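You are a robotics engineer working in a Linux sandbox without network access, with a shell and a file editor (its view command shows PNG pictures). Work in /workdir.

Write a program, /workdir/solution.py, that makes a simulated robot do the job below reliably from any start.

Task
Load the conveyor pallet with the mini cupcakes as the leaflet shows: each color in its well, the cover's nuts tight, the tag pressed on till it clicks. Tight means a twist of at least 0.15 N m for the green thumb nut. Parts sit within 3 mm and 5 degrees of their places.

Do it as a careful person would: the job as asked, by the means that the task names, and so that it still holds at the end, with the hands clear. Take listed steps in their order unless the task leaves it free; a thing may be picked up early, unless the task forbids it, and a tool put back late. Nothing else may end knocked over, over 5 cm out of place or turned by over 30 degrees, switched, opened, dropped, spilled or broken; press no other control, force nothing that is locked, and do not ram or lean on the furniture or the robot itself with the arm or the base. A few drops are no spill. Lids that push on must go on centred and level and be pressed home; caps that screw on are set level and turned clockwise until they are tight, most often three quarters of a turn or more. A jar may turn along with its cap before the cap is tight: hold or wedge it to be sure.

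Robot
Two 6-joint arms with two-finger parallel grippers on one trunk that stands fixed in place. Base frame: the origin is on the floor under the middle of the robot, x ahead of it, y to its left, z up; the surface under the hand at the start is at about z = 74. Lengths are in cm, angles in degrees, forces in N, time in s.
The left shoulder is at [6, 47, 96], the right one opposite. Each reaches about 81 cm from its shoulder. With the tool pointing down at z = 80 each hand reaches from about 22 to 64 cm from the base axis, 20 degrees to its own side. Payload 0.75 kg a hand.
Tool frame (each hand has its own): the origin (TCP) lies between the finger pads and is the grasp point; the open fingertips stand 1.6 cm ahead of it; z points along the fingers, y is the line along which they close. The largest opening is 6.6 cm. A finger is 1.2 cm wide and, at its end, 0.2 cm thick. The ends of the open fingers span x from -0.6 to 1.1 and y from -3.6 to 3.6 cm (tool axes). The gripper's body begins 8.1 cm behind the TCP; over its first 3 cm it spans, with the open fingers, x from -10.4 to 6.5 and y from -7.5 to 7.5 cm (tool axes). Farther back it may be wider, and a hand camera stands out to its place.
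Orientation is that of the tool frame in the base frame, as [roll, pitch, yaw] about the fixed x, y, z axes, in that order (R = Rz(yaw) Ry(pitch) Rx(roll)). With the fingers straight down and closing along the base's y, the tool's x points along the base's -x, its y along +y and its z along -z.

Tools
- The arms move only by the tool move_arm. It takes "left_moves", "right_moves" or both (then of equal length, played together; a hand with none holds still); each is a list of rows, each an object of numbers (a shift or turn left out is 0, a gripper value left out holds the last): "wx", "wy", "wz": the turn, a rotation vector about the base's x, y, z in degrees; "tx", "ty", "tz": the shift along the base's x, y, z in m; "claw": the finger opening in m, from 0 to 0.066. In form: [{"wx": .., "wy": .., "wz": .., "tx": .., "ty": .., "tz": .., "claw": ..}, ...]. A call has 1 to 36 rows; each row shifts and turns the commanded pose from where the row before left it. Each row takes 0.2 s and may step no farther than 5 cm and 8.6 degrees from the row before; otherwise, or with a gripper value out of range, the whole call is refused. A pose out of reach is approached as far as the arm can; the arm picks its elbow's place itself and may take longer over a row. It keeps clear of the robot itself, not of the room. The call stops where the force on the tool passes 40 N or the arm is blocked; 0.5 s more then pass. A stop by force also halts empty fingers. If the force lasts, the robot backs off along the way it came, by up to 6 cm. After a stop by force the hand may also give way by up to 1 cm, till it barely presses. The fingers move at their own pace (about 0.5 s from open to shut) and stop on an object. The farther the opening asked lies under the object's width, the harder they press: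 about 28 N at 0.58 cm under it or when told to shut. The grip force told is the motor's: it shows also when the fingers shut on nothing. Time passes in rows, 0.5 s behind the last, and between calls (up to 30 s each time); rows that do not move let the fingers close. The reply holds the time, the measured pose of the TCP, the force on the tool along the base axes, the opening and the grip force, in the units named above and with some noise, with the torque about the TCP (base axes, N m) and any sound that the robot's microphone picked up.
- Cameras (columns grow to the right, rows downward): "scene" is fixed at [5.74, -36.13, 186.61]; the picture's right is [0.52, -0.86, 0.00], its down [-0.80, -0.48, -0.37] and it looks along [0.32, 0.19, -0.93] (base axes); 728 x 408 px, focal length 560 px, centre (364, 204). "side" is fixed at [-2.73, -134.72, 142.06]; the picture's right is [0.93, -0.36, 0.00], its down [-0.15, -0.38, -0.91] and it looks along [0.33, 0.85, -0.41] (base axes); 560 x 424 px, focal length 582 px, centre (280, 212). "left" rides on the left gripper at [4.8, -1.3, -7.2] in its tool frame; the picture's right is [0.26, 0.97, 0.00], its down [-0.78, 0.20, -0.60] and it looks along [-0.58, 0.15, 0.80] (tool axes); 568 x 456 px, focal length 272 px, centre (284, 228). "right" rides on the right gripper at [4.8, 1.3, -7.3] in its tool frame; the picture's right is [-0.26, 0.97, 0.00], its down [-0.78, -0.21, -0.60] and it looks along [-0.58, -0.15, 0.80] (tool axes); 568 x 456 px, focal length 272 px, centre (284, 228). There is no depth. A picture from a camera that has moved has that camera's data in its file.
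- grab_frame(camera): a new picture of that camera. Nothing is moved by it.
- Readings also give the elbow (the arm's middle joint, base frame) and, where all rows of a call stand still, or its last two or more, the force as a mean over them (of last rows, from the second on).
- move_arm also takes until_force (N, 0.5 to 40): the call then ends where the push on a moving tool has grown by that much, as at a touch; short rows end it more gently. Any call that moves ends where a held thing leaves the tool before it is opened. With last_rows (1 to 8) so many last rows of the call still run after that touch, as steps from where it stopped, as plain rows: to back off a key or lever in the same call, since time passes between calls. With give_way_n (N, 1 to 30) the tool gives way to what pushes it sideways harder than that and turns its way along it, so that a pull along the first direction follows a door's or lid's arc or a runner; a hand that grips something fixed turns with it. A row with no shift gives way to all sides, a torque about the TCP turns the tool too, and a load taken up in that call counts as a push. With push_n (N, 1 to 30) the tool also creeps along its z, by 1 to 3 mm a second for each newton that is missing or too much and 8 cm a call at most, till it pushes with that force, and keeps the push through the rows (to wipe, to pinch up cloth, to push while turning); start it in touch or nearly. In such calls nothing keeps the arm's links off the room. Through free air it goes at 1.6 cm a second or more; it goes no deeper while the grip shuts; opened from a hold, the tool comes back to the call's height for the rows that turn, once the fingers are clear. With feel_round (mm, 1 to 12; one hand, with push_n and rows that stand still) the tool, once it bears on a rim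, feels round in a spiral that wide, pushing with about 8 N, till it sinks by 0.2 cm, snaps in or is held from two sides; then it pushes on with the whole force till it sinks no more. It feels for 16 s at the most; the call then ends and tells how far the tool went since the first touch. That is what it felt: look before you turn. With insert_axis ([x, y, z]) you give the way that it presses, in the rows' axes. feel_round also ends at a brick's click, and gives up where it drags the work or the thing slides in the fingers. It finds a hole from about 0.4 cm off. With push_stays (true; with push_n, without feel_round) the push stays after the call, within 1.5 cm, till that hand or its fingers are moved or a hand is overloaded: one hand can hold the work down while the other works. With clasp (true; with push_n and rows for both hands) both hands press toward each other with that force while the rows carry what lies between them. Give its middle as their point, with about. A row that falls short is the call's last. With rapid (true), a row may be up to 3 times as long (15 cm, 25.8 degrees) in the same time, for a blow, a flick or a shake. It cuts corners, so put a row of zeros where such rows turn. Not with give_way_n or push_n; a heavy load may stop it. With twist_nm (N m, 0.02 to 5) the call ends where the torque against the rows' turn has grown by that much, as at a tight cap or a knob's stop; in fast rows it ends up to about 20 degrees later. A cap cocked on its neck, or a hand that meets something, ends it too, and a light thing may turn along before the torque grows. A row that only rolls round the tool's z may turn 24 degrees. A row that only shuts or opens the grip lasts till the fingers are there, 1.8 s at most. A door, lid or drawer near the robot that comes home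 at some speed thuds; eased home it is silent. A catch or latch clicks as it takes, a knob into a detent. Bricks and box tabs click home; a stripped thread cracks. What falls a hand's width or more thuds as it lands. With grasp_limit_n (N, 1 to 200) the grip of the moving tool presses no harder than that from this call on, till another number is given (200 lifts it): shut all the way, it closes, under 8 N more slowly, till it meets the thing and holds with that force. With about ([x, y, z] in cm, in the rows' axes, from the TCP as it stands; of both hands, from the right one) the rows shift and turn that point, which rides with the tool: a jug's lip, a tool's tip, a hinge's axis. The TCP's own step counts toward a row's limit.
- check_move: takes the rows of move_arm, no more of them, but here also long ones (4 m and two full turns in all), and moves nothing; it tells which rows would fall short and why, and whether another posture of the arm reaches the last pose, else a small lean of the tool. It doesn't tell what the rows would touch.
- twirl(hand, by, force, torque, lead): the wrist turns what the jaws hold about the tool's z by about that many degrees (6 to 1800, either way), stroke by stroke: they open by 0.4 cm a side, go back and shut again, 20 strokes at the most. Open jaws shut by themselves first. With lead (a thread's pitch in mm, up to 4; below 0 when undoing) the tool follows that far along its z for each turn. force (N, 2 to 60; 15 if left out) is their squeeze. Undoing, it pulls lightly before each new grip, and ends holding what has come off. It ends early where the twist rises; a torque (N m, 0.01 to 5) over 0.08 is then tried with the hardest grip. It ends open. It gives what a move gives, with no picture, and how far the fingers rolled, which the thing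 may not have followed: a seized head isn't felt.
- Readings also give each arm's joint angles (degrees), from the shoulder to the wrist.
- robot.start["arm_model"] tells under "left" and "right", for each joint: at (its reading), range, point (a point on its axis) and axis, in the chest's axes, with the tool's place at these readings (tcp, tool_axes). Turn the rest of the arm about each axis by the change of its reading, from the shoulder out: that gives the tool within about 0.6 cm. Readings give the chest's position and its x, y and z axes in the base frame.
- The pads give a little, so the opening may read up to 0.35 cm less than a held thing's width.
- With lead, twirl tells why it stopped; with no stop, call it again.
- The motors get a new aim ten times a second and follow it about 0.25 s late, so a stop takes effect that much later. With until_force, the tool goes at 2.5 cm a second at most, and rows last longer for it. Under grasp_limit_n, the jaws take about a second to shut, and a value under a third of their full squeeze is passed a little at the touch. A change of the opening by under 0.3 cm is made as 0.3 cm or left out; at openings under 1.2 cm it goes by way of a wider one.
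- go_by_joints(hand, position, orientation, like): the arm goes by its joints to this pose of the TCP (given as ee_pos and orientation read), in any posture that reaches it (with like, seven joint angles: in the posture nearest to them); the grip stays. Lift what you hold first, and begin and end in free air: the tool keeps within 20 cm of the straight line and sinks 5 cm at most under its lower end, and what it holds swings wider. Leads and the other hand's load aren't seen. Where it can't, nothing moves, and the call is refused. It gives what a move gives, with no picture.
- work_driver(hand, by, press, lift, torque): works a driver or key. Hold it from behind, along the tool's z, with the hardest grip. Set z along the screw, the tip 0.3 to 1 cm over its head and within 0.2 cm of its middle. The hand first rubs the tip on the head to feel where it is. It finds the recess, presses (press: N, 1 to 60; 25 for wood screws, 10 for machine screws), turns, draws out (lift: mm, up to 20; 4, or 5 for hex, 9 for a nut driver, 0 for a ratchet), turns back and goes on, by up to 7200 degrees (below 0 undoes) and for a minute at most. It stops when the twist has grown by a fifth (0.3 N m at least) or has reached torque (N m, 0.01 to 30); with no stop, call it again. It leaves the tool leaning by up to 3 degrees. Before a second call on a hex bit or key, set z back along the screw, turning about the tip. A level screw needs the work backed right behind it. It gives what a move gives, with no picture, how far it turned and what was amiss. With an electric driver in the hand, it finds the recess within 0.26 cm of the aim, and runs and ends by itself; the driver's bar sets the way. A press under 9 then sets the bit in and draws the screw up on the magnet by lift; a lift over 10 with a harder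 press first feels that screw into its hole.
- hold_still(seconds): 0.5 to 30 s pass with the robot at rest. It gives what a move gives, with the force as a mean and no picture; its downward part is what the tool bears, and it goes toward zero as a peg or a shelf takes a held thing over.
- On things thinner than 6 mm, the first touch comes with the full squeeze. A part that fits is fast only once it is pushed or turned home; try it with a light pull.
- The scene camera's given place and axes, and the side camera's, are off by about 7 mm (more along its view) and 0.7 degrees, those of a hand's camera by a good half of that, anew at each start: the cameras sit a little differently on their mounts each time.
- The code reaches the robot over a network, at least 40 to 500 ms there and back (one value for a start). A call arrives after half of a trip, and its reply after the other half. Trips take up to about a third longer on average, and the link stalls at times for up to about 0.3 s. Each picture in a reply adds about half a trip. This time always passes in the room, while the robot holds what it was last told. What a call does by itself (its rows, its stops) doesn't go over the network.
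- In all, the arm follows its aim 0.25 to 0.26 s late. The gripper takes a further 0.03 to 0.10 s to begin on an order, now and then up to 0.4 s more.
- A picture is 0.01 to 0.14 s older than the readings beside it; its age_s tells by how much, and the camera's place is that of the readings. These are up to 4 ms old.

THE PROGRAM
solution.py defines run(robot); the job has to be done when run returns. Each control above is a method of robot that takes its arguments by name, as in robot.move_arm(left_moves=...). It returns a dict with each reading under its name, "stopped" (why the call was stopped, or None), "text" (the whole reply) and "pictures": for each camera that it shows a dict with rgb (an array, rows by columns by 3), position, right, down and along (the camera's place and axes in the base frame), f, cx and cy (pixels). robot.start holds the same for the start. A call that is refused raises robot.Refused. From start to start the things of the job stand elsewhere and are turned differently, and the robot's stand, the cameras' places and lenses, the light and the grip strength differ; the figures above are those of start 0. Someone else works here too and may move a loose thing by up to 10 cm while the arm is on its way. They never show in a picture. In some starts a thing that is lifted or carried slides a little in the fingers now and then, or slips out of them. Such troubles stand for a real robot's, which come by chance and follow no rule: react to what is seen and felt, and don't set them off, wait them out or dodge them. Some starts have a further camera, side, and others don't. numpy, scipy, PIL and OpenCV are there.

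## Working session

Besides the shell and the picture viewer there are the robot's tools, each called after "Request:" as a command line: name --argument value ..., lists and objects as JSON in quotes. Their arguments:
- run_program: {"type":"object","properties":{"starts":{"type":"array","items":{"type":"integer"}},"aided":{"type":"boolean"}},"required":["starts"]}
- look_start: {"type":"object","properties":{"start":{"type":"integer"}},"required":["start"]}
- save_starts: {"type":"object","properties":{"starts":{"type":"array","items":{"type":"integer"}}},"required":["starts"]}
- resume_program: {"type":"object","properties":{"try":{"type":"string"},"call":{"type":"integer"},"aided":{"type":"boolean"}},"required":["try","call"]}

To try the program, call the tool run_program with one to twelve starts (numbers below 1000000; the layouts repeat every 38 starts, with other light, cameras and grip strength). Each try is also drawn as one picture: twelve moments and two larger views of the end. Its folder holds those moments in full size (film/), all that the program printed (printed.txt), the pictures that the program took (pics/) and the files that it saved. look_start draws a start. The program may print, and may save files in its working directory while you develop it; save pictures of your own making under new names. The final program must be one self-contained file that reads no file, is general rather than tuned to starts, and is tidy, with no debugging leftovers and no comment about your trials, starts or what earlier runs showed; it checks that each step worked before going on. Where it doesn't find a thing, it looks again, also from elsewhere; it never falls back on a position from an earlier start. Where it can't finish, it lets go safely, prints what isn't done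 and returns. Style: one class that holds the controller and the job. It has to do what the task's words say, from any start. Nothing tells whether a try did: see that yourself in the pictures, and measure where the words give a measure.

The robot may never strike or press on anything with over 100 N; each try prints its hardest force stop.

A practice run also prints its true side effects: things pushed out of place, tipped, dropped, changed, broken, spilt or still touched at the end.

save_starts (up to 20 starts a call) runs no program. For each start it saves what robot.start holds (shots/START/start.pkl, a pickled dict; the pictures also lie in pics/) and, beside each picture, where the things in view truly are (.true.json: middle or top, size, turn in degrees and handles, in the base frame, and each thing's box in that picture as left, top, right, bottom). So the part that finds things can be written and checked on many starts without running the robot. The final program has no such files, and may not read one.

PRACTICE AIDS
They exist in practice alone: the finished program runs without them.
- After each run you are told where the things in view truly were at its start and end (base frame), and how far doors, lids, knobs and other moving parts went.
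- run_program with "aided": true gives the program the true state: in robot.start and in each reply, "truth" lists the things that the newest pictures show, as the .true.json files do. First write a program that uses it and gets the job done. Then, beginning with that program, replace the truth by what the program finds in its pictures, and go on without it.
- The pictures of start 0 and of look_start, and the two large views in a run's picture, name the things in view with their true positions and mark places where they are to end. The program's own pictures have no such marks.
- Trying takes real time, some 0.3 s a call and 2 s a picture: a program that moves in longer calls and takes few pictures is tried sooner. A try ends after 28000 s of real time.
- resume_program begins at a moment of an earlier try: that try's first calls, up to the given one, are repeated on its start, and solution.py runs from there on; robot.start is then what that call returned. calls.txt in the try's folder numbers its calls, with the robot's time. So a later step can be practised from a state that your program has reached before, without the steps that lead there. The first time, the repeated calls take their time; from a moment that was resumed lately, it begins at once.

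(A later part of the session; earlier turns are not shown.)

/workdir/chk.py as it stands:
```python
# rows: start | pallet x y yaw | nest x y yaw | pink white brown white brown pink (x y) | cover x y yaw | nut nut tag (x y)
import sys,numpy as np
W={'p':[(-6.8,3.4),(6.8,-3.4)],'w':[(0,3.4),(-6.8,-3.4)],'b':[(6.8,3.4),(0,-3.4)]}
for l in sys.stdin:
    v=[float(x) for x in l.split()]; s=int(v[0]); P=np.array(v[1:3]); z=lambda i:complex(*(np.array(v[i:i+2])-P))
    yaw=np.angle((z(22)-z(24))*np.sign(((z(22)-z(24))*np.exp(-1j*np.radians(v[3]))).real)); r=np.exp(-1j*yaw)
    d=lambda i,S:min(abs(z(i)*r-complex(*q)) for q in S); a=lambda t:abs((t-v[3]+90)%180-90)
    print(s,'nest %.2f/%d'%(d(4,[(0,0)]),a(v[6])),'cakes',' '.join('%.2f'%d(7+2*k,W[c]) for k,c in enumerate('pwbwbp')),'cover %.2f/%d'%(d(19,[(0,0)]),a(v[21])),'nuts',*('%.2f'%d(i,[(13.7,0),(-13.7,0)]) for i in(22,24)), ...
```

Request:
run_program --starts '[5017,5020,5025,5026,5030,5035,5040,5043,5047,5052]'

```text
start 5017: the program ran to its end; ended at 1240 s after 613 calls; force stops 0; side effects: none; picture: runs/051_start5017/film.png
truly, at the start (base frame, cm): conveyor pallet middle [41.5, -13.5, 75.9], turned -90.0 degrees; nest plate middle [37.1, -53.9, 75.8], turned 139.0 degrees; pink mini cupcake middle [43.8, -34.4, 76.7], turned 3.0 degrees; white mini cupcake middle [23.6, 5.9, 76.7], turned -92.0 degrees; brown mini cupcake middle [23.7, -12.4, 76.7], turned 24.0 degrees; white mini cupcake middle [20.5, -23.0, 76.7], turned -28.0 degrees; brown mini cupcake middle [26.2, -2.0, 76.7], turned -56.0 degrees; pink mini cupcake middle [26.9, -33.3, 76.7], turned 148.0 degrees; clear cover middle [34.2, 20.7, 77.9], turned 170.0 degrees; green thumb nut middle [31.8, 7.1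, 74.8], turned -109.0 degrees; green thumb nut middle [19.6, -2.8, 74.8], turned -149.0 degrees; orange tag middle [53.2, -17.8, 74.9], turned -21.0 degrees; cupcake pallet leaflet middle [68.9, -6.8, 87.3], turned -90.0 degrees
truly, at the end (base frame, cm): conveyor pallet middle [38.5, -6.7, 75.9], turned -84.0 degrees; nest plate middle [38.5, -6.6, 77.8], turned -84.0 degrees; pink mini cupcake middle [35.8, -13.7, 77.9], turned 39.0 degrees; white mini cupcake middle [34.5, -0.2, 77.9], turned 153.0 degrees; brown mini cupcake middle [42.6, -13.1, 77.9], turned 59.0 degrees; white mini cupcake middle [41.8, -6.4, 77.9], turned -52.0 degrees; brown mini cupcake middle [35.2, -7.0, 77.9], turned -66.0 degrees; pink mini cupcake middle [41.3, 0.4, 77.9], turned 169.0 degrees; clear cover middle [38.5, -6.6, 80.5], turned 96.0 degrees; green thumb nut middle [37.1, 6.9, 77.8], turned 174.0 degrees; green thumb nut middle [39.8, -20.3, 77.8], turned 53.0 degrees; orange tag middle [34.3, -21.0, 76.1], turned -45.0 degrees
At 856 s: the right arm hasn't followed its path
The pallet is loaded.

start 5020: the program ran to its end; ended at 1385 s after 669 calls; force stops 0; side effects: none; picture: runs/051_start5020/film.png
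truly, at the start (base frame, cm): conveyor pallet middle [46.5, 6.5, 75.9], turned -90.0 degrees; nest plate middle [50.7, -28.5, 75.8], turned 39.0 degrees; pink mini cupcake middle [31.9, -9.1, 76.7], turned 172.0 degrees; white mini cupcake middle [29.2, 18.3, 76.7], turned 8.0 degrees; brown mini cupcake middle [33.6, 10.9, 76.7], turned 110.0 degrees; white mini cupcake middle [33.0, 3.4, 76.7], turned 59.0 degrees; brown mini cupcake middle [41.7, 27.1, 76.7], turned 124.0 degrees; pink mini cupcake middle [25.0, -0.1, 76.7], turned 155.0 degrees; clear cover middle [40.5, 43.0, 77.9], turned -6.0 degrees; green thumb nut middle [55.0, 30.4, 74.8], turned -115.0 degrees; green thumb nut middle [48.1, 27.0, 74.8], turned -92.0 degrees; orange tag middle [64.9, -10.2, 74.9], turned 2.0 degrees; cupcake pallet leaflet middle [70.6, 17.4, 87.3], turned -96.0 degrees
truly, at the end (base frame, cm): conveyor pallet middle [39.2, -0.6, 75.9], turned -88.0 degrees; nest plate middle [39.2, -0.5, 77.8], turned 92.0 degrees; pink mini cupcake middle [35.9, -7.4, 77.9], turned 154.0 degrees; white mini cupcake middle [35.7, 6.3, 77.9], turned 10.0 degrees; brown mini cupcake middle [42.8, -7.1, 77.9], turned 50.0 degrees; white mini cupcake middle [42.7, -0.4, 77.9], turned 16.0 degrees; brown mini cupcake middle [35.9, -0.5, 77.9], turned 141.0 degrees; pink mini cupcake middle [42.4, 6.5, 77.9], turned 158.0 degrees; clear cover middle [39.3, -0.6, 80.5], turned -88.0 degrees; green thumb nut middle [38.7, 13.1, 77.8], turned -180.0 degrees; green thumb nut middle [39.7, -14.3, 77.8], turned -85.0 degrees; orange tag middle [34.1, -14.5, 76.1], turned 78.0 degrees
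The pallet is loaded.

start 5025: the program ran to its end; ended at 1333 s after 658 calls; force stops 0; side effects: none; picture: runs/051_start5025/film.png
truly, at the start (base frame, cm): conveyor pallet middle [49.7, -7.8, 75.9], turned -94.0 degrees; nest plate middle [48.0, -44.2, 75.8], turned 13.0 degrees; pink mini cupcake middle [27.1, -27.2, 76.7], turned 177.0 degrees; white mini cupcake middle [30.8, 12.9, 76.7], turned -68.0 degrees; brown mini cupcake middle [33.2, -4.8, 76.7], turned -1.0 degrees; white mini cupcake middle [35.5, -11.6, 76.7], turned 24.0 degrees; brown mini cupcake middle [28.5, 2.6, 76.7], turned -38.0 degrees; pink mini cupcake middle [26.8, -20.1, 76.7], turned -85.0 degrees; clear cover middle [39.0, 33.7, 77.9], turned 157.0 degrees; green thumb nut middle [28.2, -13.9, 74.8], turned -113.0 degrees; green thumb nut middle [47.2, 14.5, 74.8], turned -149.0 degrees; orange tag middle [41.5, -30.1, 74.9], turned 151.0 degrees
truly, at the end (base frame, cm): conveyor pallet middle [41.0, -4.9, 75.9], turned -91.0 degrees; nest plate middle [41.0, -4.8, 77.8], turned 90.0 degrees; pink mini cupcake middle [44.5, 1.9, 77.9], turned -170.0 degrees; white mini cupcake middle [37.7, 2.0, 77.9], turned -53.0 degrees; brown mini cupcake middle [37.6, -4.8, 77.9], turned -32.0 degrees; white mini cupcake middle [44.3, -4.9, 77.9], turned 7.0 degrees; brown mini cupcake middle [44.3, -11.6, 77.9], turned -55.0 degrees; pink mini cupcake middle [37.6, -11.5, 77.9], turned -86.0 degrees; clear cover middle [41.0, -4.8, 80.5], turned 90.0 degrees; green thumb nut middle [40.8, -18.6, 77.8], turned -118.0 degrees; green thumb nut middle [41.1, 8.8, 77.8], turned 106.0 degrees; orange tag middle [35.2, -18.6, 76.1], turned -150.0 degrees
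The pallet is loaded.

start 5026: the program ran to its end; ended at 1423 s after 721 calls; force stops 0; side effects: none; picture: runs/051_start5026/film.png
truly, at the start (base frame, cm): conveyor pallet middle [46.5, -8.5, 75.9], turned -90.0 degrees; nest plate middle [45.6, -45.4, 75.8], turned 177.0 degrees; pink mini cupcake middle [32.5, -18.5, 76.7], turned 85.0 degrees; white mini cupcake middle [23.5, 7.1, 76.7], turned -101.0 degrees; brown mini cupcake middle [58.1, -31.2, 76.7], turned -133.0 degrees; white mini cupcake middle [31.2, -8.3, 76.7], turned -30.0 degrees; brown mini cupcake middle [31.1, 6.5, 76.7], turned -50.0 degrees; pink mini cupcake middle [24.4, -22.5, 76.7], turned -27.0 degrees; clear cover middle [43.3, 31.3, 77.9], turned 96.0 degrees; green thumb nut middle [23.2, -11.4, 74.8], turned 92.0 degrees; green thumb nut middle [41.4, 11.3, 74.8], turned -37.0 degrees; orange tag middle [39.3, -29.6, 74.9], turned 121.0 degrees
truly, at the end (base frame, cm): conveyor pallet middle [45.0, -6.0, 75.9], turned -85.0 degrees; nest plate middle [44.9, -6.1, 77.8], turned -85.0 degrees; pink mini cupcake middle [42.2, -13.2, 77.9], turned 25.0 degrees; white mini cupcake middle [41.1, 0.5, 77.9], turned -126.0 degrees; brown mini cupcake middle [48.8, -12.6, 77.9], turned -100.0 degrees; white mini cupcake middle [48.3, -5.8, 77.9], turned -72.0 degrees; brown mini cupcake middle [41.7, -6.4, 77.9], turned -76.0 degrees; pink mini cupcake middle [47.8, 1.0, 77.9], turned -112.0 degrees; clear cover middle [45.0, -6.1, 80.5], turned 95.0 degrees; green thumb nut middle [46.2, -19.7, 77.8], turned -38.0 degrees; green thumb nut middle [43.9, 7.6, 77.8], turned -139.0 degrees; orange tag middle [40.6, -20.3, 76.1], turned -174.0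 degrees
At 468 s: the pink cupcake doesn't sit in its place
At 525 s: the pink cupcake isn't where it should be
At 581 s: the pink cupcake doesn't sit in its place
The pallet is loaded.

start 5030: the program ran to its end; ended at 1646 s after 726 calls; force stops 0; side effects: none; picture: runs/051_start5030/film.png
truly, at the start (base frame, cm): conveyor pallet middle [53.8, -11.7, 75.9], turned -91.0 degrees; nest plate middle [46.6, -44.6, 75.8], turned 172.0 degrees; pink mini cupcake middle [40.7, -20.6, 76.7], turned 102.0 degrees; white mini cupcake middle [29.4, 4.0, 76.7], turned -99.0 degrees; brown mini cupcake middle [32.8, -12.5, 76.7], turned 3.0 degrees; white mini cupcake middle [41.0, -8.1, 76.7], turned -179.0 degrees; brown mini cupcake middle [29.8, -5.3, 76.7], turned -47.0 degrees; pink mini cupcake middle [38.8, -31.2, 76.7], turned 177.0 degrees; clear cover middle [43.0, 31.2, 77.9], turned 48.0 degrees; green thumb nut middle [50.6, 9.7, 74.8], turned 22.0 degrees; green thumb nut middle [60.4, 9.2, 74.8], turned 45.0 degrees; orange tag middle [47.2, -31.8, 74.9], turned -16.0 degrees
truly, at the end (base frame, cm): conveyor pallet middle [45.2, -4.9, 75.9], turned -86.0 degrees; nest plate middle [45.3, -4.9, 77.8], turned -86.0 degrees; pink mini cupcake middle [42.3, -11.8, 77.9], turned 174.0 degrees; white mini cupcake middle [41.4, 1.5, 77.9], turned -80.0 degrees; brown mini cupcake middle [49.1, -11.4, 77.9], turned -6.0 degrees; white mini cupcake middle [48.6, -4.8, 77.9], turned 156.0 degrees; brown mini cupcake middle [41.9, -5.0, 77.9], turned -72.0 degrees; pink mini cupcake middle [48.1, 2.0, 77.9], turned -153.0 degrees; clear cover middle [45.2, -5.0, 80.5], turned 94.0 degrees; green thumb nut middle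 [44.2, 8.7, 77.8], turned -78.0 degrees; green thumb nut middle [46.2, -18.6, 77.8], turned 23.0 degrees; orange tag middle [40.6, -19.1, 76.1], turned 65.0 degrees
At 113 s: the pink cupcake isn't where it should be
The pallet is loaded.

start 5035: the program ran to its end; ended at 1275 s after 634 calls; force stops 0; side effects: none; picture: runs/051_start5035/film.png
truly, at the start (base frame, cm): conveyor pallet middle [48.5, -3.3, 75.9], turned -83.0 degrees; nest plate middle [48.5, -42.9, 75.8], turned 161.0 degrees; pink mini cupcake middle [29.5, -15.9, 76.7], turned -168.0 degrees; white mini cupcake middle [42.6, 18.8, 76.7], turned -176.0 degrees; brown mini cupcake middle [33.7, -26.1, 76.7], turned 101.0 degrees; white mini cupcake middle [27.0, -7.8, 76.7], turned 19.0 degrees; brown mini cupcake middle [32.4, 4.7, 76.7], turned -33.0 degrees; pink mini cupcake middle [41.2, -26.6, 76.7], turned 5.0 degrees; clear cover middle [40.3, 32.9, 77.9], turned -2.0 degrees; green thumb nut middle [24.8, 1.4, 74.8], turned 92.0 degrees; green thumb nut middle [52.5, 17.7, 74.8], turned 115.0 degrees; orange tag middle [50.8, -25.7, 74.9], turned -55.0 degrees
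truly, at the end (base frame, cm): conveyor pallet middle [41.3, -1.9, 75.9], turned -80.0 degrees; nest plate middle [41.3, -1.8, 77.8], turned -80.0 degrees; pink mini cupcake middle [39.2, -9.2, 77.9], turned -174.0 degrees; white mini cupcake middle [36.8, 4.3, 77.9], turned -166.0 degrees; brown mini cupcake middle [45.8, -8.0, 77.9], turned 125.0 degrees; white mini cupcake middle [44.6, -1.4, 77.9], turned -18.0 degrees; brown mini cupcake middle [37.9, -2.3, 77.9], turned 6.0 degrees; pink mini cupcake middle [43.5, 5.4, 77.9], turned 30.0 degrees; clear cover middle [41.4, -1.9, 80.5], turned -80.0 degrees; green thumb nut middle [43.8, -15.4, 77.8], turned 102.0 degrees; green thumb nut middle [38.8, 11.6, 77.8], turned -2.0 degrees; orange tag middle [38.3, -16.5, 76.1], turned 17.0 degrees
The pallet is loaded.

start 5040: the program ran to its end; ended at 1231 s after 576 calls; force stops 0; side effects: pallet nut1 is still touched; picture: runs/051_start5040/film.png
truly, at the start (base frame, cm): conveyor pallet middle [46.5, -3.5, 75.9], turned -90.0 degrees; nest plate middle [39.4, -43.1, 75.8], turned -29.0 degrees; pink mini cupcake middle [40.9, -25.0, 76.7], turned -20.0 degrees; white mini cupcake middle [30.8, 17.2, 76.7], turned 100.0 degrees; brown mini cupcake middle [31.8, 0.1, 76.7], turned 179.0 degrees; white mini cupcake middle [32.7, -14.1, 76.7], turned 111.0 degrees; brown mini cupcake middle [24.3, -4.6, 76.7], turned -42.0 degrees; pink mini cupcake middle [31.2, -23.5, 76.7], turned 92.0 degrees; clear cover middle [38.5, 38.2, 77.9], turned -54.0 degrees; green thumb nut middle [53.2, 15.8, 74.8], turned -107.0 degrees; green thumb nut middle [41.0, 16.4, 74.8], turned 65.0 degrees; orange tag middle [47.6, -24.7, 74.9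], turned 85.0 degrees; cupcake pallet leaflet middle [69.6, -9.6, 87.3], turned -90.0 degrees
truly, at the end (base frame, cm): conveyor pallet middle [45.0, -4.6, 75.9], turned -90.0 degrees; nest plate middle [45.0, -4.6, 77.8], turned 90.0 degrees; pink mini cupcake middle [48.5, 2.0, 77.9], turned 14.0 degrees; white mini cupcake middle [41.7, 2.3, 77.9], turned 100.0 degrees; brown mini cupcake middle [41.7, -4.6, 77.9], turned 149.0 degrees; white mini cupcake middle [48.5, -4.6, 77.9], turned 66.0 degrees; brown mini cupcake middle [48.4, -11.3, 77.9], turned -11.0 degrees; pink mini cupcake middle [41.6, -11.4, 77.9], turned 92.0 degrees; clear cover middle [45.1, -4.6, 80.5], turned -90.0 degrees; green thumb nut middle [45.0, 9.1, 77.8], turned -161.0 degrees; orange tag middle [47.6, -24.7, 74.9], turned 85.0 degrees
At 1033 s: stopped in row 5 (right hand): the held thing left the tool; the commanded pose is now the measured one
At 1089 s: can't find the green nut
At 1136 s: can't find the green nut
At 1184 s: can't find the green nut
At 1231 s: can't find the green nut
Not done: green nut, orange tag

start 5043: the program ran to its end; ended at 1626 s after 720 calls; force stops 0; side effects: none; picture: runs/051_start5043/film.png
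truly, at the start (base frame, cm): conveyor pallet middle [51.5, 1.5, 75.9], turned -90.0 degrees; nest plate middle [45.2, -39.5, 75.8], turned 26.0 degrees; pink mini cupcake middle [34.6, -10.1, 76.7], turned 98.0 degrees; white mini cupcake middle [30.8, 16.8, 76.7], turned -77.0 degrees; brown mini cupcake middle [38.5, 16.7, 76.7], turned 101.0 degrees; white mini cupcake middle [32.5, 5.2, 76.7], turned 61.0 degrees; brown mini cupcake middle [58.4, 28.9, 76.7], turned -88.0 degrees; pink mini cupcake middle [39.3, -21.0, 76.7], turned -156.0 degrees; clear cover middle [39.3, 41.5, 77.9], turned -101.0 degrees; green thumb nut middle [63.5, 15.3, 74.8], turned -82.0 degrees; green thumb nut middle [59.1, 21.7, 74.8], turned -19.0 degrees; orange tag middle [63.6, 7.4, 74.9], turned -168.0 degrees
truly, at the end (base frame, cm): conveyor pallet middle [44.5, 1.6, 75.9], turned -88.0 degrees; nest plate middle [44.5, 1.5, 77.8], turned 92.0 degrees; pink mini cupcake middle [47.7, 8.5, 77.9], turned 129.0 degrees; white mini cupcake middle [47.8, 1.6, 77.9], turned -27.0 degrees; brown mini cupcake middle [48.0, -5.2, 77.9], turned 73.0 degrees; white mini cupcake middle [40.9, 8.3, 77.9], turned 79.0 degrees; brown mini cupcake middle [41.0, 1.4, 77.9], turned -104.0 degrees; pink mini cupcake middle [41.3, -5.3, 77.9], turned -139.0 degrees; clear cover middle [44.5, 1.5, 80.5], turned -88.0 degrees; green thumb nut middle [45.0, -12.1, 77.8], turned -94.0 degrees; green thumb nut middle [43.9, 15.3, 77.8], turned -90.0 degrees; orange tag middle [39.4, -12.4, 76.1], turned -116.0 degrees
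At 714 s: the green nut isn't where it should be
The pallet is loaded.

start 5047: the program ran to its end; ended at 1473 s after 728 calls; force stops 0; side effects: none; picture: runs/051_start5047/film.png
truly, at the start (base frame, cm): conveyor pallet middle [55.3, -19.3, 75.9], turned -90.0 degrees; nest plate middle [51.5, -51.9, 75.8], turned -2.0 degrees; pink mini cupcake middle [30.5, -29.4, 76.7], turned 84.0 degrees; white mini cupcake middle [56.4, 7.3, 76.7], turned -36.0 degrees; brown mini cupcake middle [40.0, -4.6, 76.7], turned -2.0 degrees; white mini cupcake middle [31.9, -10.4, 76.7], turned 4.0 degrees; brown mini cupcake middle [44.3, 9.5, 76.7], turned 119.0 degrees; pink mini cupcake middle [42.7, -39.0, 76.7], turned 174.0 degrees; clear cover middle [53.6, 26.3, 77.9], turned 6.0 degrees; green thumb nut middle [28.9, -4.2, 74.8], turned -95.0 degrees; green thumb nut middle [59.8, 0.7, 74.8], turned 167.0 degrees; orange tag middle [42.4, -26.4, 74.9], turned 54.0 degrees; cupcake pallet leaflet middle [77.2, -19.3, 87.3], turned -98.0 degrees
truly, at the end (base frame, cm): conveyor pallet middle [42.1, -10.5, 75.9], turned -86.0 degrees; nest plate middle [42.2, -10.5, 77.8], turned 94.0 degrees; pink mini cupcake middle [45.1, -3.5, 77.9], turned 101.0 degrees; white mini cupcake middle [38.4, -4.1, 77.9], turned -47.0 degrees; brown mini cupcake middle [46.0, -17.0, 77.9], turned -3.0 degrees; white mini cupcake middle [45.6, -10.2, 77.9], turned -23.0 degrees; brown mini cupcake middle [38.9, -10.7, 77.9], turned 79.0 degrees; pink mini cupcake middle [39.1, -17.6, 77.9], turned -154.0 degrees; clear cover middle [42.1, -10.5, 80.5], turned -86.0 degrees; green thumb nut middle [43.0, -24.2, 77.8], turned -66.0 degrees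; green thumb nut middle [41.2, 3.2, 77.8], turned 92.0 degrees; orange tag middle [37.4, -24.6, 76.1], turned 119.0 degrees
At 1376 s: the orange tag doesn't go on
The pallet is loaded.

start 5052: the program ran to its end; ended at 1413 s after 724 calls; force stops 0; side effects: none; picture: runs/051_start5052/film.png
truly, at the start (base frame, cm): conveyor pallet middle [46.5, 6.5, 75.9], turned -90.0 degrees; nest plate middle [46.5, -32.0, 75.8], turned -22.0 degrees; pink mini cupcake middle [31.5, -6.3, 76.7], turned -163.0 degrees; white mini cupcake middle [35.1, 26.5, 76.7], turned -85.0 degrees; brown mini cupcake middle [28.5, 9.2, 76.7], turned 11.0 degrees; white mini cupcake middle [27.3, 2.5, 76.7], turned -88.0 degrees; brown mini cupcake middle [32.2, 18.2, 76.7], turned -53.0 degrees; pink mini cupcake middle [34.9, -15.1, 76.7], turned 148.0 degrees; clear cover middle [43.5, 40.4, 77.9], turned -8.0 degrees; green thumb nut middle [58.1, 5.6, 74.8], turned 95.0 degrees; green thumb nut middle [59.4, 26.5, 74.8], turned 93.0 degrees; orange tag middle [26.4, -16.1, 74.9], turned -63.0 degrees; cupcake pallet leaflet middle [74.3, 11.7, 87.3], turned -90.0 degrees
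truly, at the end (base frame, cm): conveyor pallet middle [43.5, -1.4, 75.9], turned -89.0 degrees; nest plate middle [43.5, -1.4, 77.8], turned 90.0 degrees; pink mini cupcake middle [47.0, 5.3, 77.9], turned -148.0 degrees; white mini cupcake middle [40.1, 5.5, 77.9], turned -98.0 degrees; brown mini cupcake middle [46.9, -8.2, 77.9], turned -21.0 degrees; white mini cupcake middle [46.9, -1.4, 77.9], turned -149.0 degrees; brown mini cupcake middle [40.2, -1.4, 77.9], turned -23.0 degrees; pink mini cupcake middle [40.0, -8.3, 77.9], turned 147.0 degrees; clear cover middle [43.5, -1.4, 80.5], turned -90.0 degrees; green thumb nut middle [43.3, 12.3, 77.8], turned -34.0 degrees; green thumb nut middle [43.6, -15.1, 77.8], turned 68.0 degrees; orange tag middle [38.0, -15.3, 76.1], turned -32.0 degrees
At 207 s: stopped in row 7 (right hand): the held thing left the tool; the commanded pose is now the measured one
The pallet is loaded.
```

```bash
cd /workdir; cp solution.py sol_051.py; cmp solution.py runs/051_start5017/solution.py && echo same; python chk.py <<'EOF'
5017 38.5 -6.7 -84 38.5 -6.6 -84 35.8 -13.7 34.5 -0.2 42.6 -13.1 41.8 -6.4 35.2 -7.0 41.3 0.4 38.5 -6.6 96 37.1 6.9 39.8 -20.3 34.3 -21.0
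5020 39.2 -0.6 -88 39.2 -0.5 92 35.9 -7.4 35.7 6.3 42.8 -7.1 42.7 -0.4 35.9 -0.5 42.4 6.5 39.3 -0.6 -88 38.7 13.1 39.7 -14.3 34.1 -14.5
5025 41.0 -4.9 -91 41.0 -4.8 90 44.5 1.9 37.7 2.0 37.6 -4.8 44.3 -4.9 44.3 -11.6 37.6 -11.5 41.0 -4.8 90 40.8 -18.6 41.1 8.8 35.2 -18.6
5026 45.0 -6.0 -85 44.9 -6.1 -85 42.2 -13.2 41.1 0.5 48.8 -12.6 48.3 -5.8 41.7 -6.4 47.8 1.0 45.0 -6.1 95 46.2 -19.7 43.9 7.6 40.6 -20.3
5030 45.2 -4.9 -86 45.3 -4.9 -86 42.3 -11.8 41.4 1.5 49.1 -11.4 48.6 -4.8 41.9 -5.0 48.1 2.0 45.2 -5.0 94 44.2 8.7 46.2 -18.6 40.6 -19.1
5035 41.3 -1.9 -80 41.3 -1.8 -80 39.2 -9.2 36.8 4.3 45.8 -8.0 44.6 -1.4 37.9 -2.3 43.5 5.4 41.4 -1.9 -80 43.8 -15.4 38.8 11.6 38.3 -16.5
5043 44.5 1.6 -88 44.5 1.5 92 47.7 8.5 47.8 1.6 48.0 -5.2 40.9 8.3 41.0 1.4 41.3 -5.3 44.5 1.5 -88 45.0 -12.1 43.9 15.3 39.4 -12.4
5047 42.1 -10.5 -86 42.2 -10.5 94 45.1 -3.5 38.4 -4.1 46.0 -17.0 45.6 -10.2 38.9 -10.7 39.1 -17.6 42.1 -10.5 -86 43.0 -24.2 41.2 3.2 37.4 -24.6
5052 43.5 -1.4 -89 43.5 -1.4 90 47.0 5.3 40.1 5.5 46.9 -8.2 46.9 -1.4 40.2 -1.4 40.0 -8.3 43.5 -1.4 -90 43.3 12.3 43.6 -15.1 38.0 -15.3
EOF
```

```text
same
5017 nest 0.10/0 cakes 0.10 0.09 0.05 0.09 0.09 0.09 cover 0.10/0 nuts 0.06 0.06 tag 0.02
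5020 nest 0.10/0 cakes 0.19 0.27 0.18 0.13 0.24 0.19 cover 0.10/0 nuts 0.01 0.01 tag 0.10
5025 nest 0.10/1 cakes 0.05 0.07 0.06 0.11 0.14 0.18 cover 0.10/1 nuts 0.05 0.05 tag 0.06
5026 nest 0.14/0 cakes 0.14 0.06 0.19 0.12 0.14 0.06 cover 0.10/0 nuts 0.07 0.07 tag 0.08
5030 nest 0.10/0 cakes 0.13 0.16 0.04 0.15 0.17 0.13 cover 0.10/0 nuts 0.06 0.04 tag 0.04
5035 nest 0.10/0 cakes 0.01 0.16 0.09 0.13 0.23 0.10 cover 0.10/0 nuts 0.03 0.03 tag 0.01
5043 nest 0.10/0 cakes 0.08 0.17 0.22 0.08 0.12 0.08 cover 0.10/0 nuts 0.05 0.05 tag 0.06
5047 nest 0.10/0 cakes 0.05 0.21 0.09 0.13 0.19 0.11 cover 0.00/0 nuts 0.03 0.03 tag 0.04
5052 nest 0.00/1 cakes 0.22 0.16 0.08 0.04 0.11 0.19 cover 0.00/1 nuts 0.05 0.05 tag 0.06
```

View /workdir/runs/051_start5040/film.png

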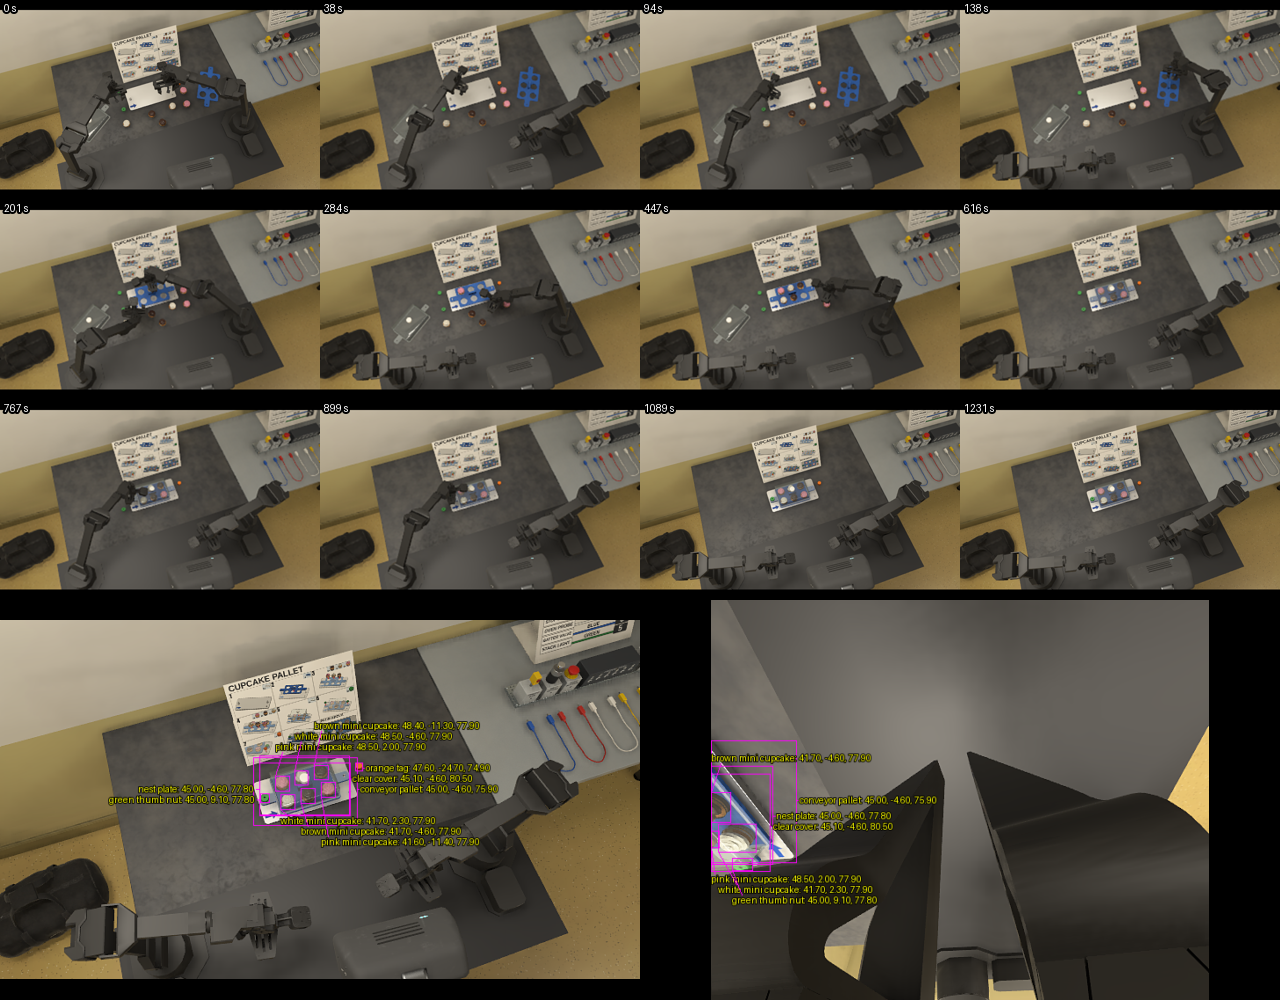

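```bash
cd /workdir && cmp solution.py sol_051.py && echo same && python3 -m py_compile solution.py && echo compiles && grep -n "^class \|^def " solution.py && sed -n 1,25p solution.py && grep -n -i "slide\|fetch\|draw_\|shift_pallet\|move_pallet" solution.py | head -20 && tail -n 60 solution.py
```

```text
same
compiles
47:def rot(vector):
51:def rot_z(angle):
55:def rot_vector(matrix):
59:def frame(place=(0, 0, 0), turn=np.eye(3)):
65:def upright(place, yaw=0.0):
69:def yaw_of(pose):
73:def wrap(angle, period=2 * np.pi):
77:def apply(pose, points):
81:def raised(pose, by):
85:def backed(pose, by):
89:def nudge(step):
93:def twists(pose):
99:def tool_pose(place, heading, lean=0.0):
104:def bearing(hand, place):
109:def away(hand, pose):
113:def nearest_hand(pose):
117:def lean_for(hand, pose):
124:def forward(hand, joints):
135:def wrist_of(pose):
139:def inverse(hand, pose):
151:def reachable(hand, pose, spare=0.0):
158:def jacobian(hand, joints):
164:def pose_error(goal, pose):
168:def row_of(step):
172:def gravity_torques(hand, joints):
183:def read_joints(hand, reply):
194:def wrist_bent(hand, pose):
204:def path_between(hand, start, goal, step):
237:def project(picture, points):
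243:def sample(image, pixels):
248:def tint(rgb, name):
258:def ring(x, y, radius, count=None):
264:def rounded(corners, step=0.4):
276:def flat_edge(outline, z):
282:def plate_edge(outline, low, high, eye):
289:def round_edge(profile, eye):
294:def hull_edge(points, eye):
362:def name_of(part):
366:def distance_to(solids, points):
378:def edges_of(thing, eye):
402:def obscured(thing, points, eye, others):
426:def finger_mask(picture, mount, opening):
436:def fit_edges(picture, thing, pose, doubt, hidden):
525:def own_step(start, goal):
539:def top_view(picture, eye, image, z):
545:def cover_up(mask, picture, pose, solids):
553:def find_by_outline(picture, eye, mask, thing):
580:def find_by_colour(picture, eye, mask, thing):
607:def grip_data(tips, pad, width, opening, squeeze):
629:def hold_for(kind, heading, lean):
635:def hand_points(opening):
648:def footprint(kind):
655:def gaps(poses, points, obstacles):
672:def strain(hand, pose, opening, obstacles):
684:def lean_cost(lean):
688:def least_lean(*poses):
693:def effort(kind, start, goal):
703:def plan_carry(kind, start, goal, obstacles, seating=False, hands=HANDS, tried=()):
727:def sweep_gap(pallet, shift, points):
734:class PalletLoader:
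1714:def run(robot):
"""Loads the conveyor pallet with mini cupcakes, as its leaflet shows.

One Kalman filter holds the errors of the arms and cameras and the poses of all things; every picture corrects it by
fitting the parts' edges. The pallet is first drawn to where the hands reach its studs. Then come the leaflet's steps:
nest, two rows of cupcakes, cover, thumb nuts, tag. Each is checked; after a mishap the robot looks anew and redoes it.

Lengths are in cm and angles in radians unless a name says otherwise. A pose is a 4 x 4 matrix.
"""
from itertools import combinations
from types import SimpleNamespace

import cv2
import numpy as np
from scipy.spatial.transform import Rotation

inv, norm, rad = np.linalg.inv, np.linalg.norm, np.radians

TABLE = 74.0
STAND = (16.2, 84.2)              # x and z of the edge of the robot's own stand
BULK = [(x, y, z) for x, y in ((1.8, 6.2), (1.8, -6.2), (-1.8, 6.2), (-1.8, -6.2)) for z in (-5, -11)] + [
    (5, 0, -8.7), (5, 0, -12.7), (0.8, 1.4, 1.6), (0.8, -1.4, 1.6)]  # what an arm keeps clear of it, in the tool's axes
HANDS = ("left", "right")
SIDE = {"left": 1.0, "right": -1.0}
SHOULDER = {hand: np.array([6.0, 47.0 * SIDE[hand], 96.0]) for hand in HANDS}
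OTHER = dict(zip(HANDS, HANDS[::-1]))
728:    """How near the pallet comes to each point as it slides by the shift."""
1331:    def fetch(self, part):
1352:    def plan_slide(self):
1353:        """How far to slide the pallet, so that upright hands reach its studs and all seats are easy to reach,
1362:            slides, strip = any(shift), apply(pallet, footprint("pallet"))[:, 0].min() + shift[0] - self.table[0][0]
1363:            if slides and (sweep_gap(pallet, shift, walls).min() < 1.5 or strip < 5.3):
1366:            short = max(0, self.stud_reach(shift) - (55.8 if slides else 57.3))
1367:            costs[shift] = slides + 0.05 * norm(shift) + 20 * (short > 0) + short + sum(
1369:                + slides * (sweep_gap(pallet, shift, outline).min() < 1.5)
1388:        """Each hand's pose in the pallet's axes as it holds the stud on its side for a slide, or None."""
1403:    def slide_paths(self, shift, starts):
1408:    def slide(self, shift, holds):
1417:            self.follow(self.slide_paths(shift, {hand: self.pose(hand) for hand in HANDS}))
1430:        """Puts aside the small parts that are in the way of the slide, or that the loaded pallet would cut off."""
1432:        hands = sum(self.slide_paths(shift, {hand: pallet @ hold for hand, hold in holds.items()}).values(), [])
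1454:            shift, holds, suits = self.plan_slide()
1457:                self.slide(shift, holds)
1490:        hand, place = self.fetch(plate)
1527:        hand, place = self.fetch(cupcake)
1556:        hand, place = self.fetch(nut)
            self.make_room()
        self.pair_up()
        part = min((part for part in self.load if not part.done and any(part.seat is seat for seat in seats)), key=rank)
        {"nest": self.fit_plate, "cupcake": self.seat_cupcake, "cover": self.fit_plate,
         "nut": self.screw_on, "tag": self.press_on}[part.kind](part)
        part.done = True

    def lose(self, part):
        """A part that has left the fingers is sought anew; over the pallet, first right under where it was."""
        pose = self.pose(part)
        if self.over_pallet(part, pose):
            under = upright([*pose[:2, 3], TABLE + SEAT[part.kind] + 0.3], yaw_of(pose))
            self.attach(part, self.pallet, SLACK_FALLEN, inv(self.pose(self.pallet)) @ under)
        else:
            part.parent = part.base = None

    def withdraw(self):
        """Puts back what a hand still holds, and takes the hands away."""
        for hand in sorted(HANDS, key=lambda hand: self.held_by(hand) is not None):
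            part = self.held_by(hand)
            if part and not self.holds(hand, part.kind):
                self.lose(part)
                part = None
            if not self.arms[hand].parked:
                if not part:
                    self.grip(hand, min(OPEN, self.opening(hand) + 1.2))
                self.rise(hand, 4 if self.pose(hand)[2, 3] < 95 else 0)
                self.resume_control(hand)
                if part:
                    self.travel(hand, self.tool_for(hand, *self.taken_from, 2.0))
                    self.look(hand, self.guide_to(part))
                    self.lower(hand, *self.taken_from, 0.0)
                    self.let_go(hand, *self.taken_from, SLACK_RESTING)
                    self.rise(hand)
                self.park(hand)

    def attempt(self, step, *arguments):
        """Does a step; after a mishap it puts things back, looks the table over and tries again."""
        for again in range(5):
            try:
                if again and step != self.withdraw:
                    self.withdraw()
                    self.survey()
                step(*arguments)
                return True
            except (RuntimeError, np.linalg.LinAlgError, self.robot.Refused) as mishap:
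                print(f"At {self.reply['clock']:.0f} s: {mishap}")
        return False

    def work(self):
        if self.attempt(self.get_ready):
            all(self.attempt(self.fill, step) for step in STEPS for _ in step)
        if not self.attempt(self.withdraw):
            print("The hands could not be taken away.")
        left = [name_of(part) for part in self.load if not part.done]
        print("Not done: " + ", ".join(left) if left else "The pallet is loaded.")


def run(robot):
    PalletLoader(robot).work()
```

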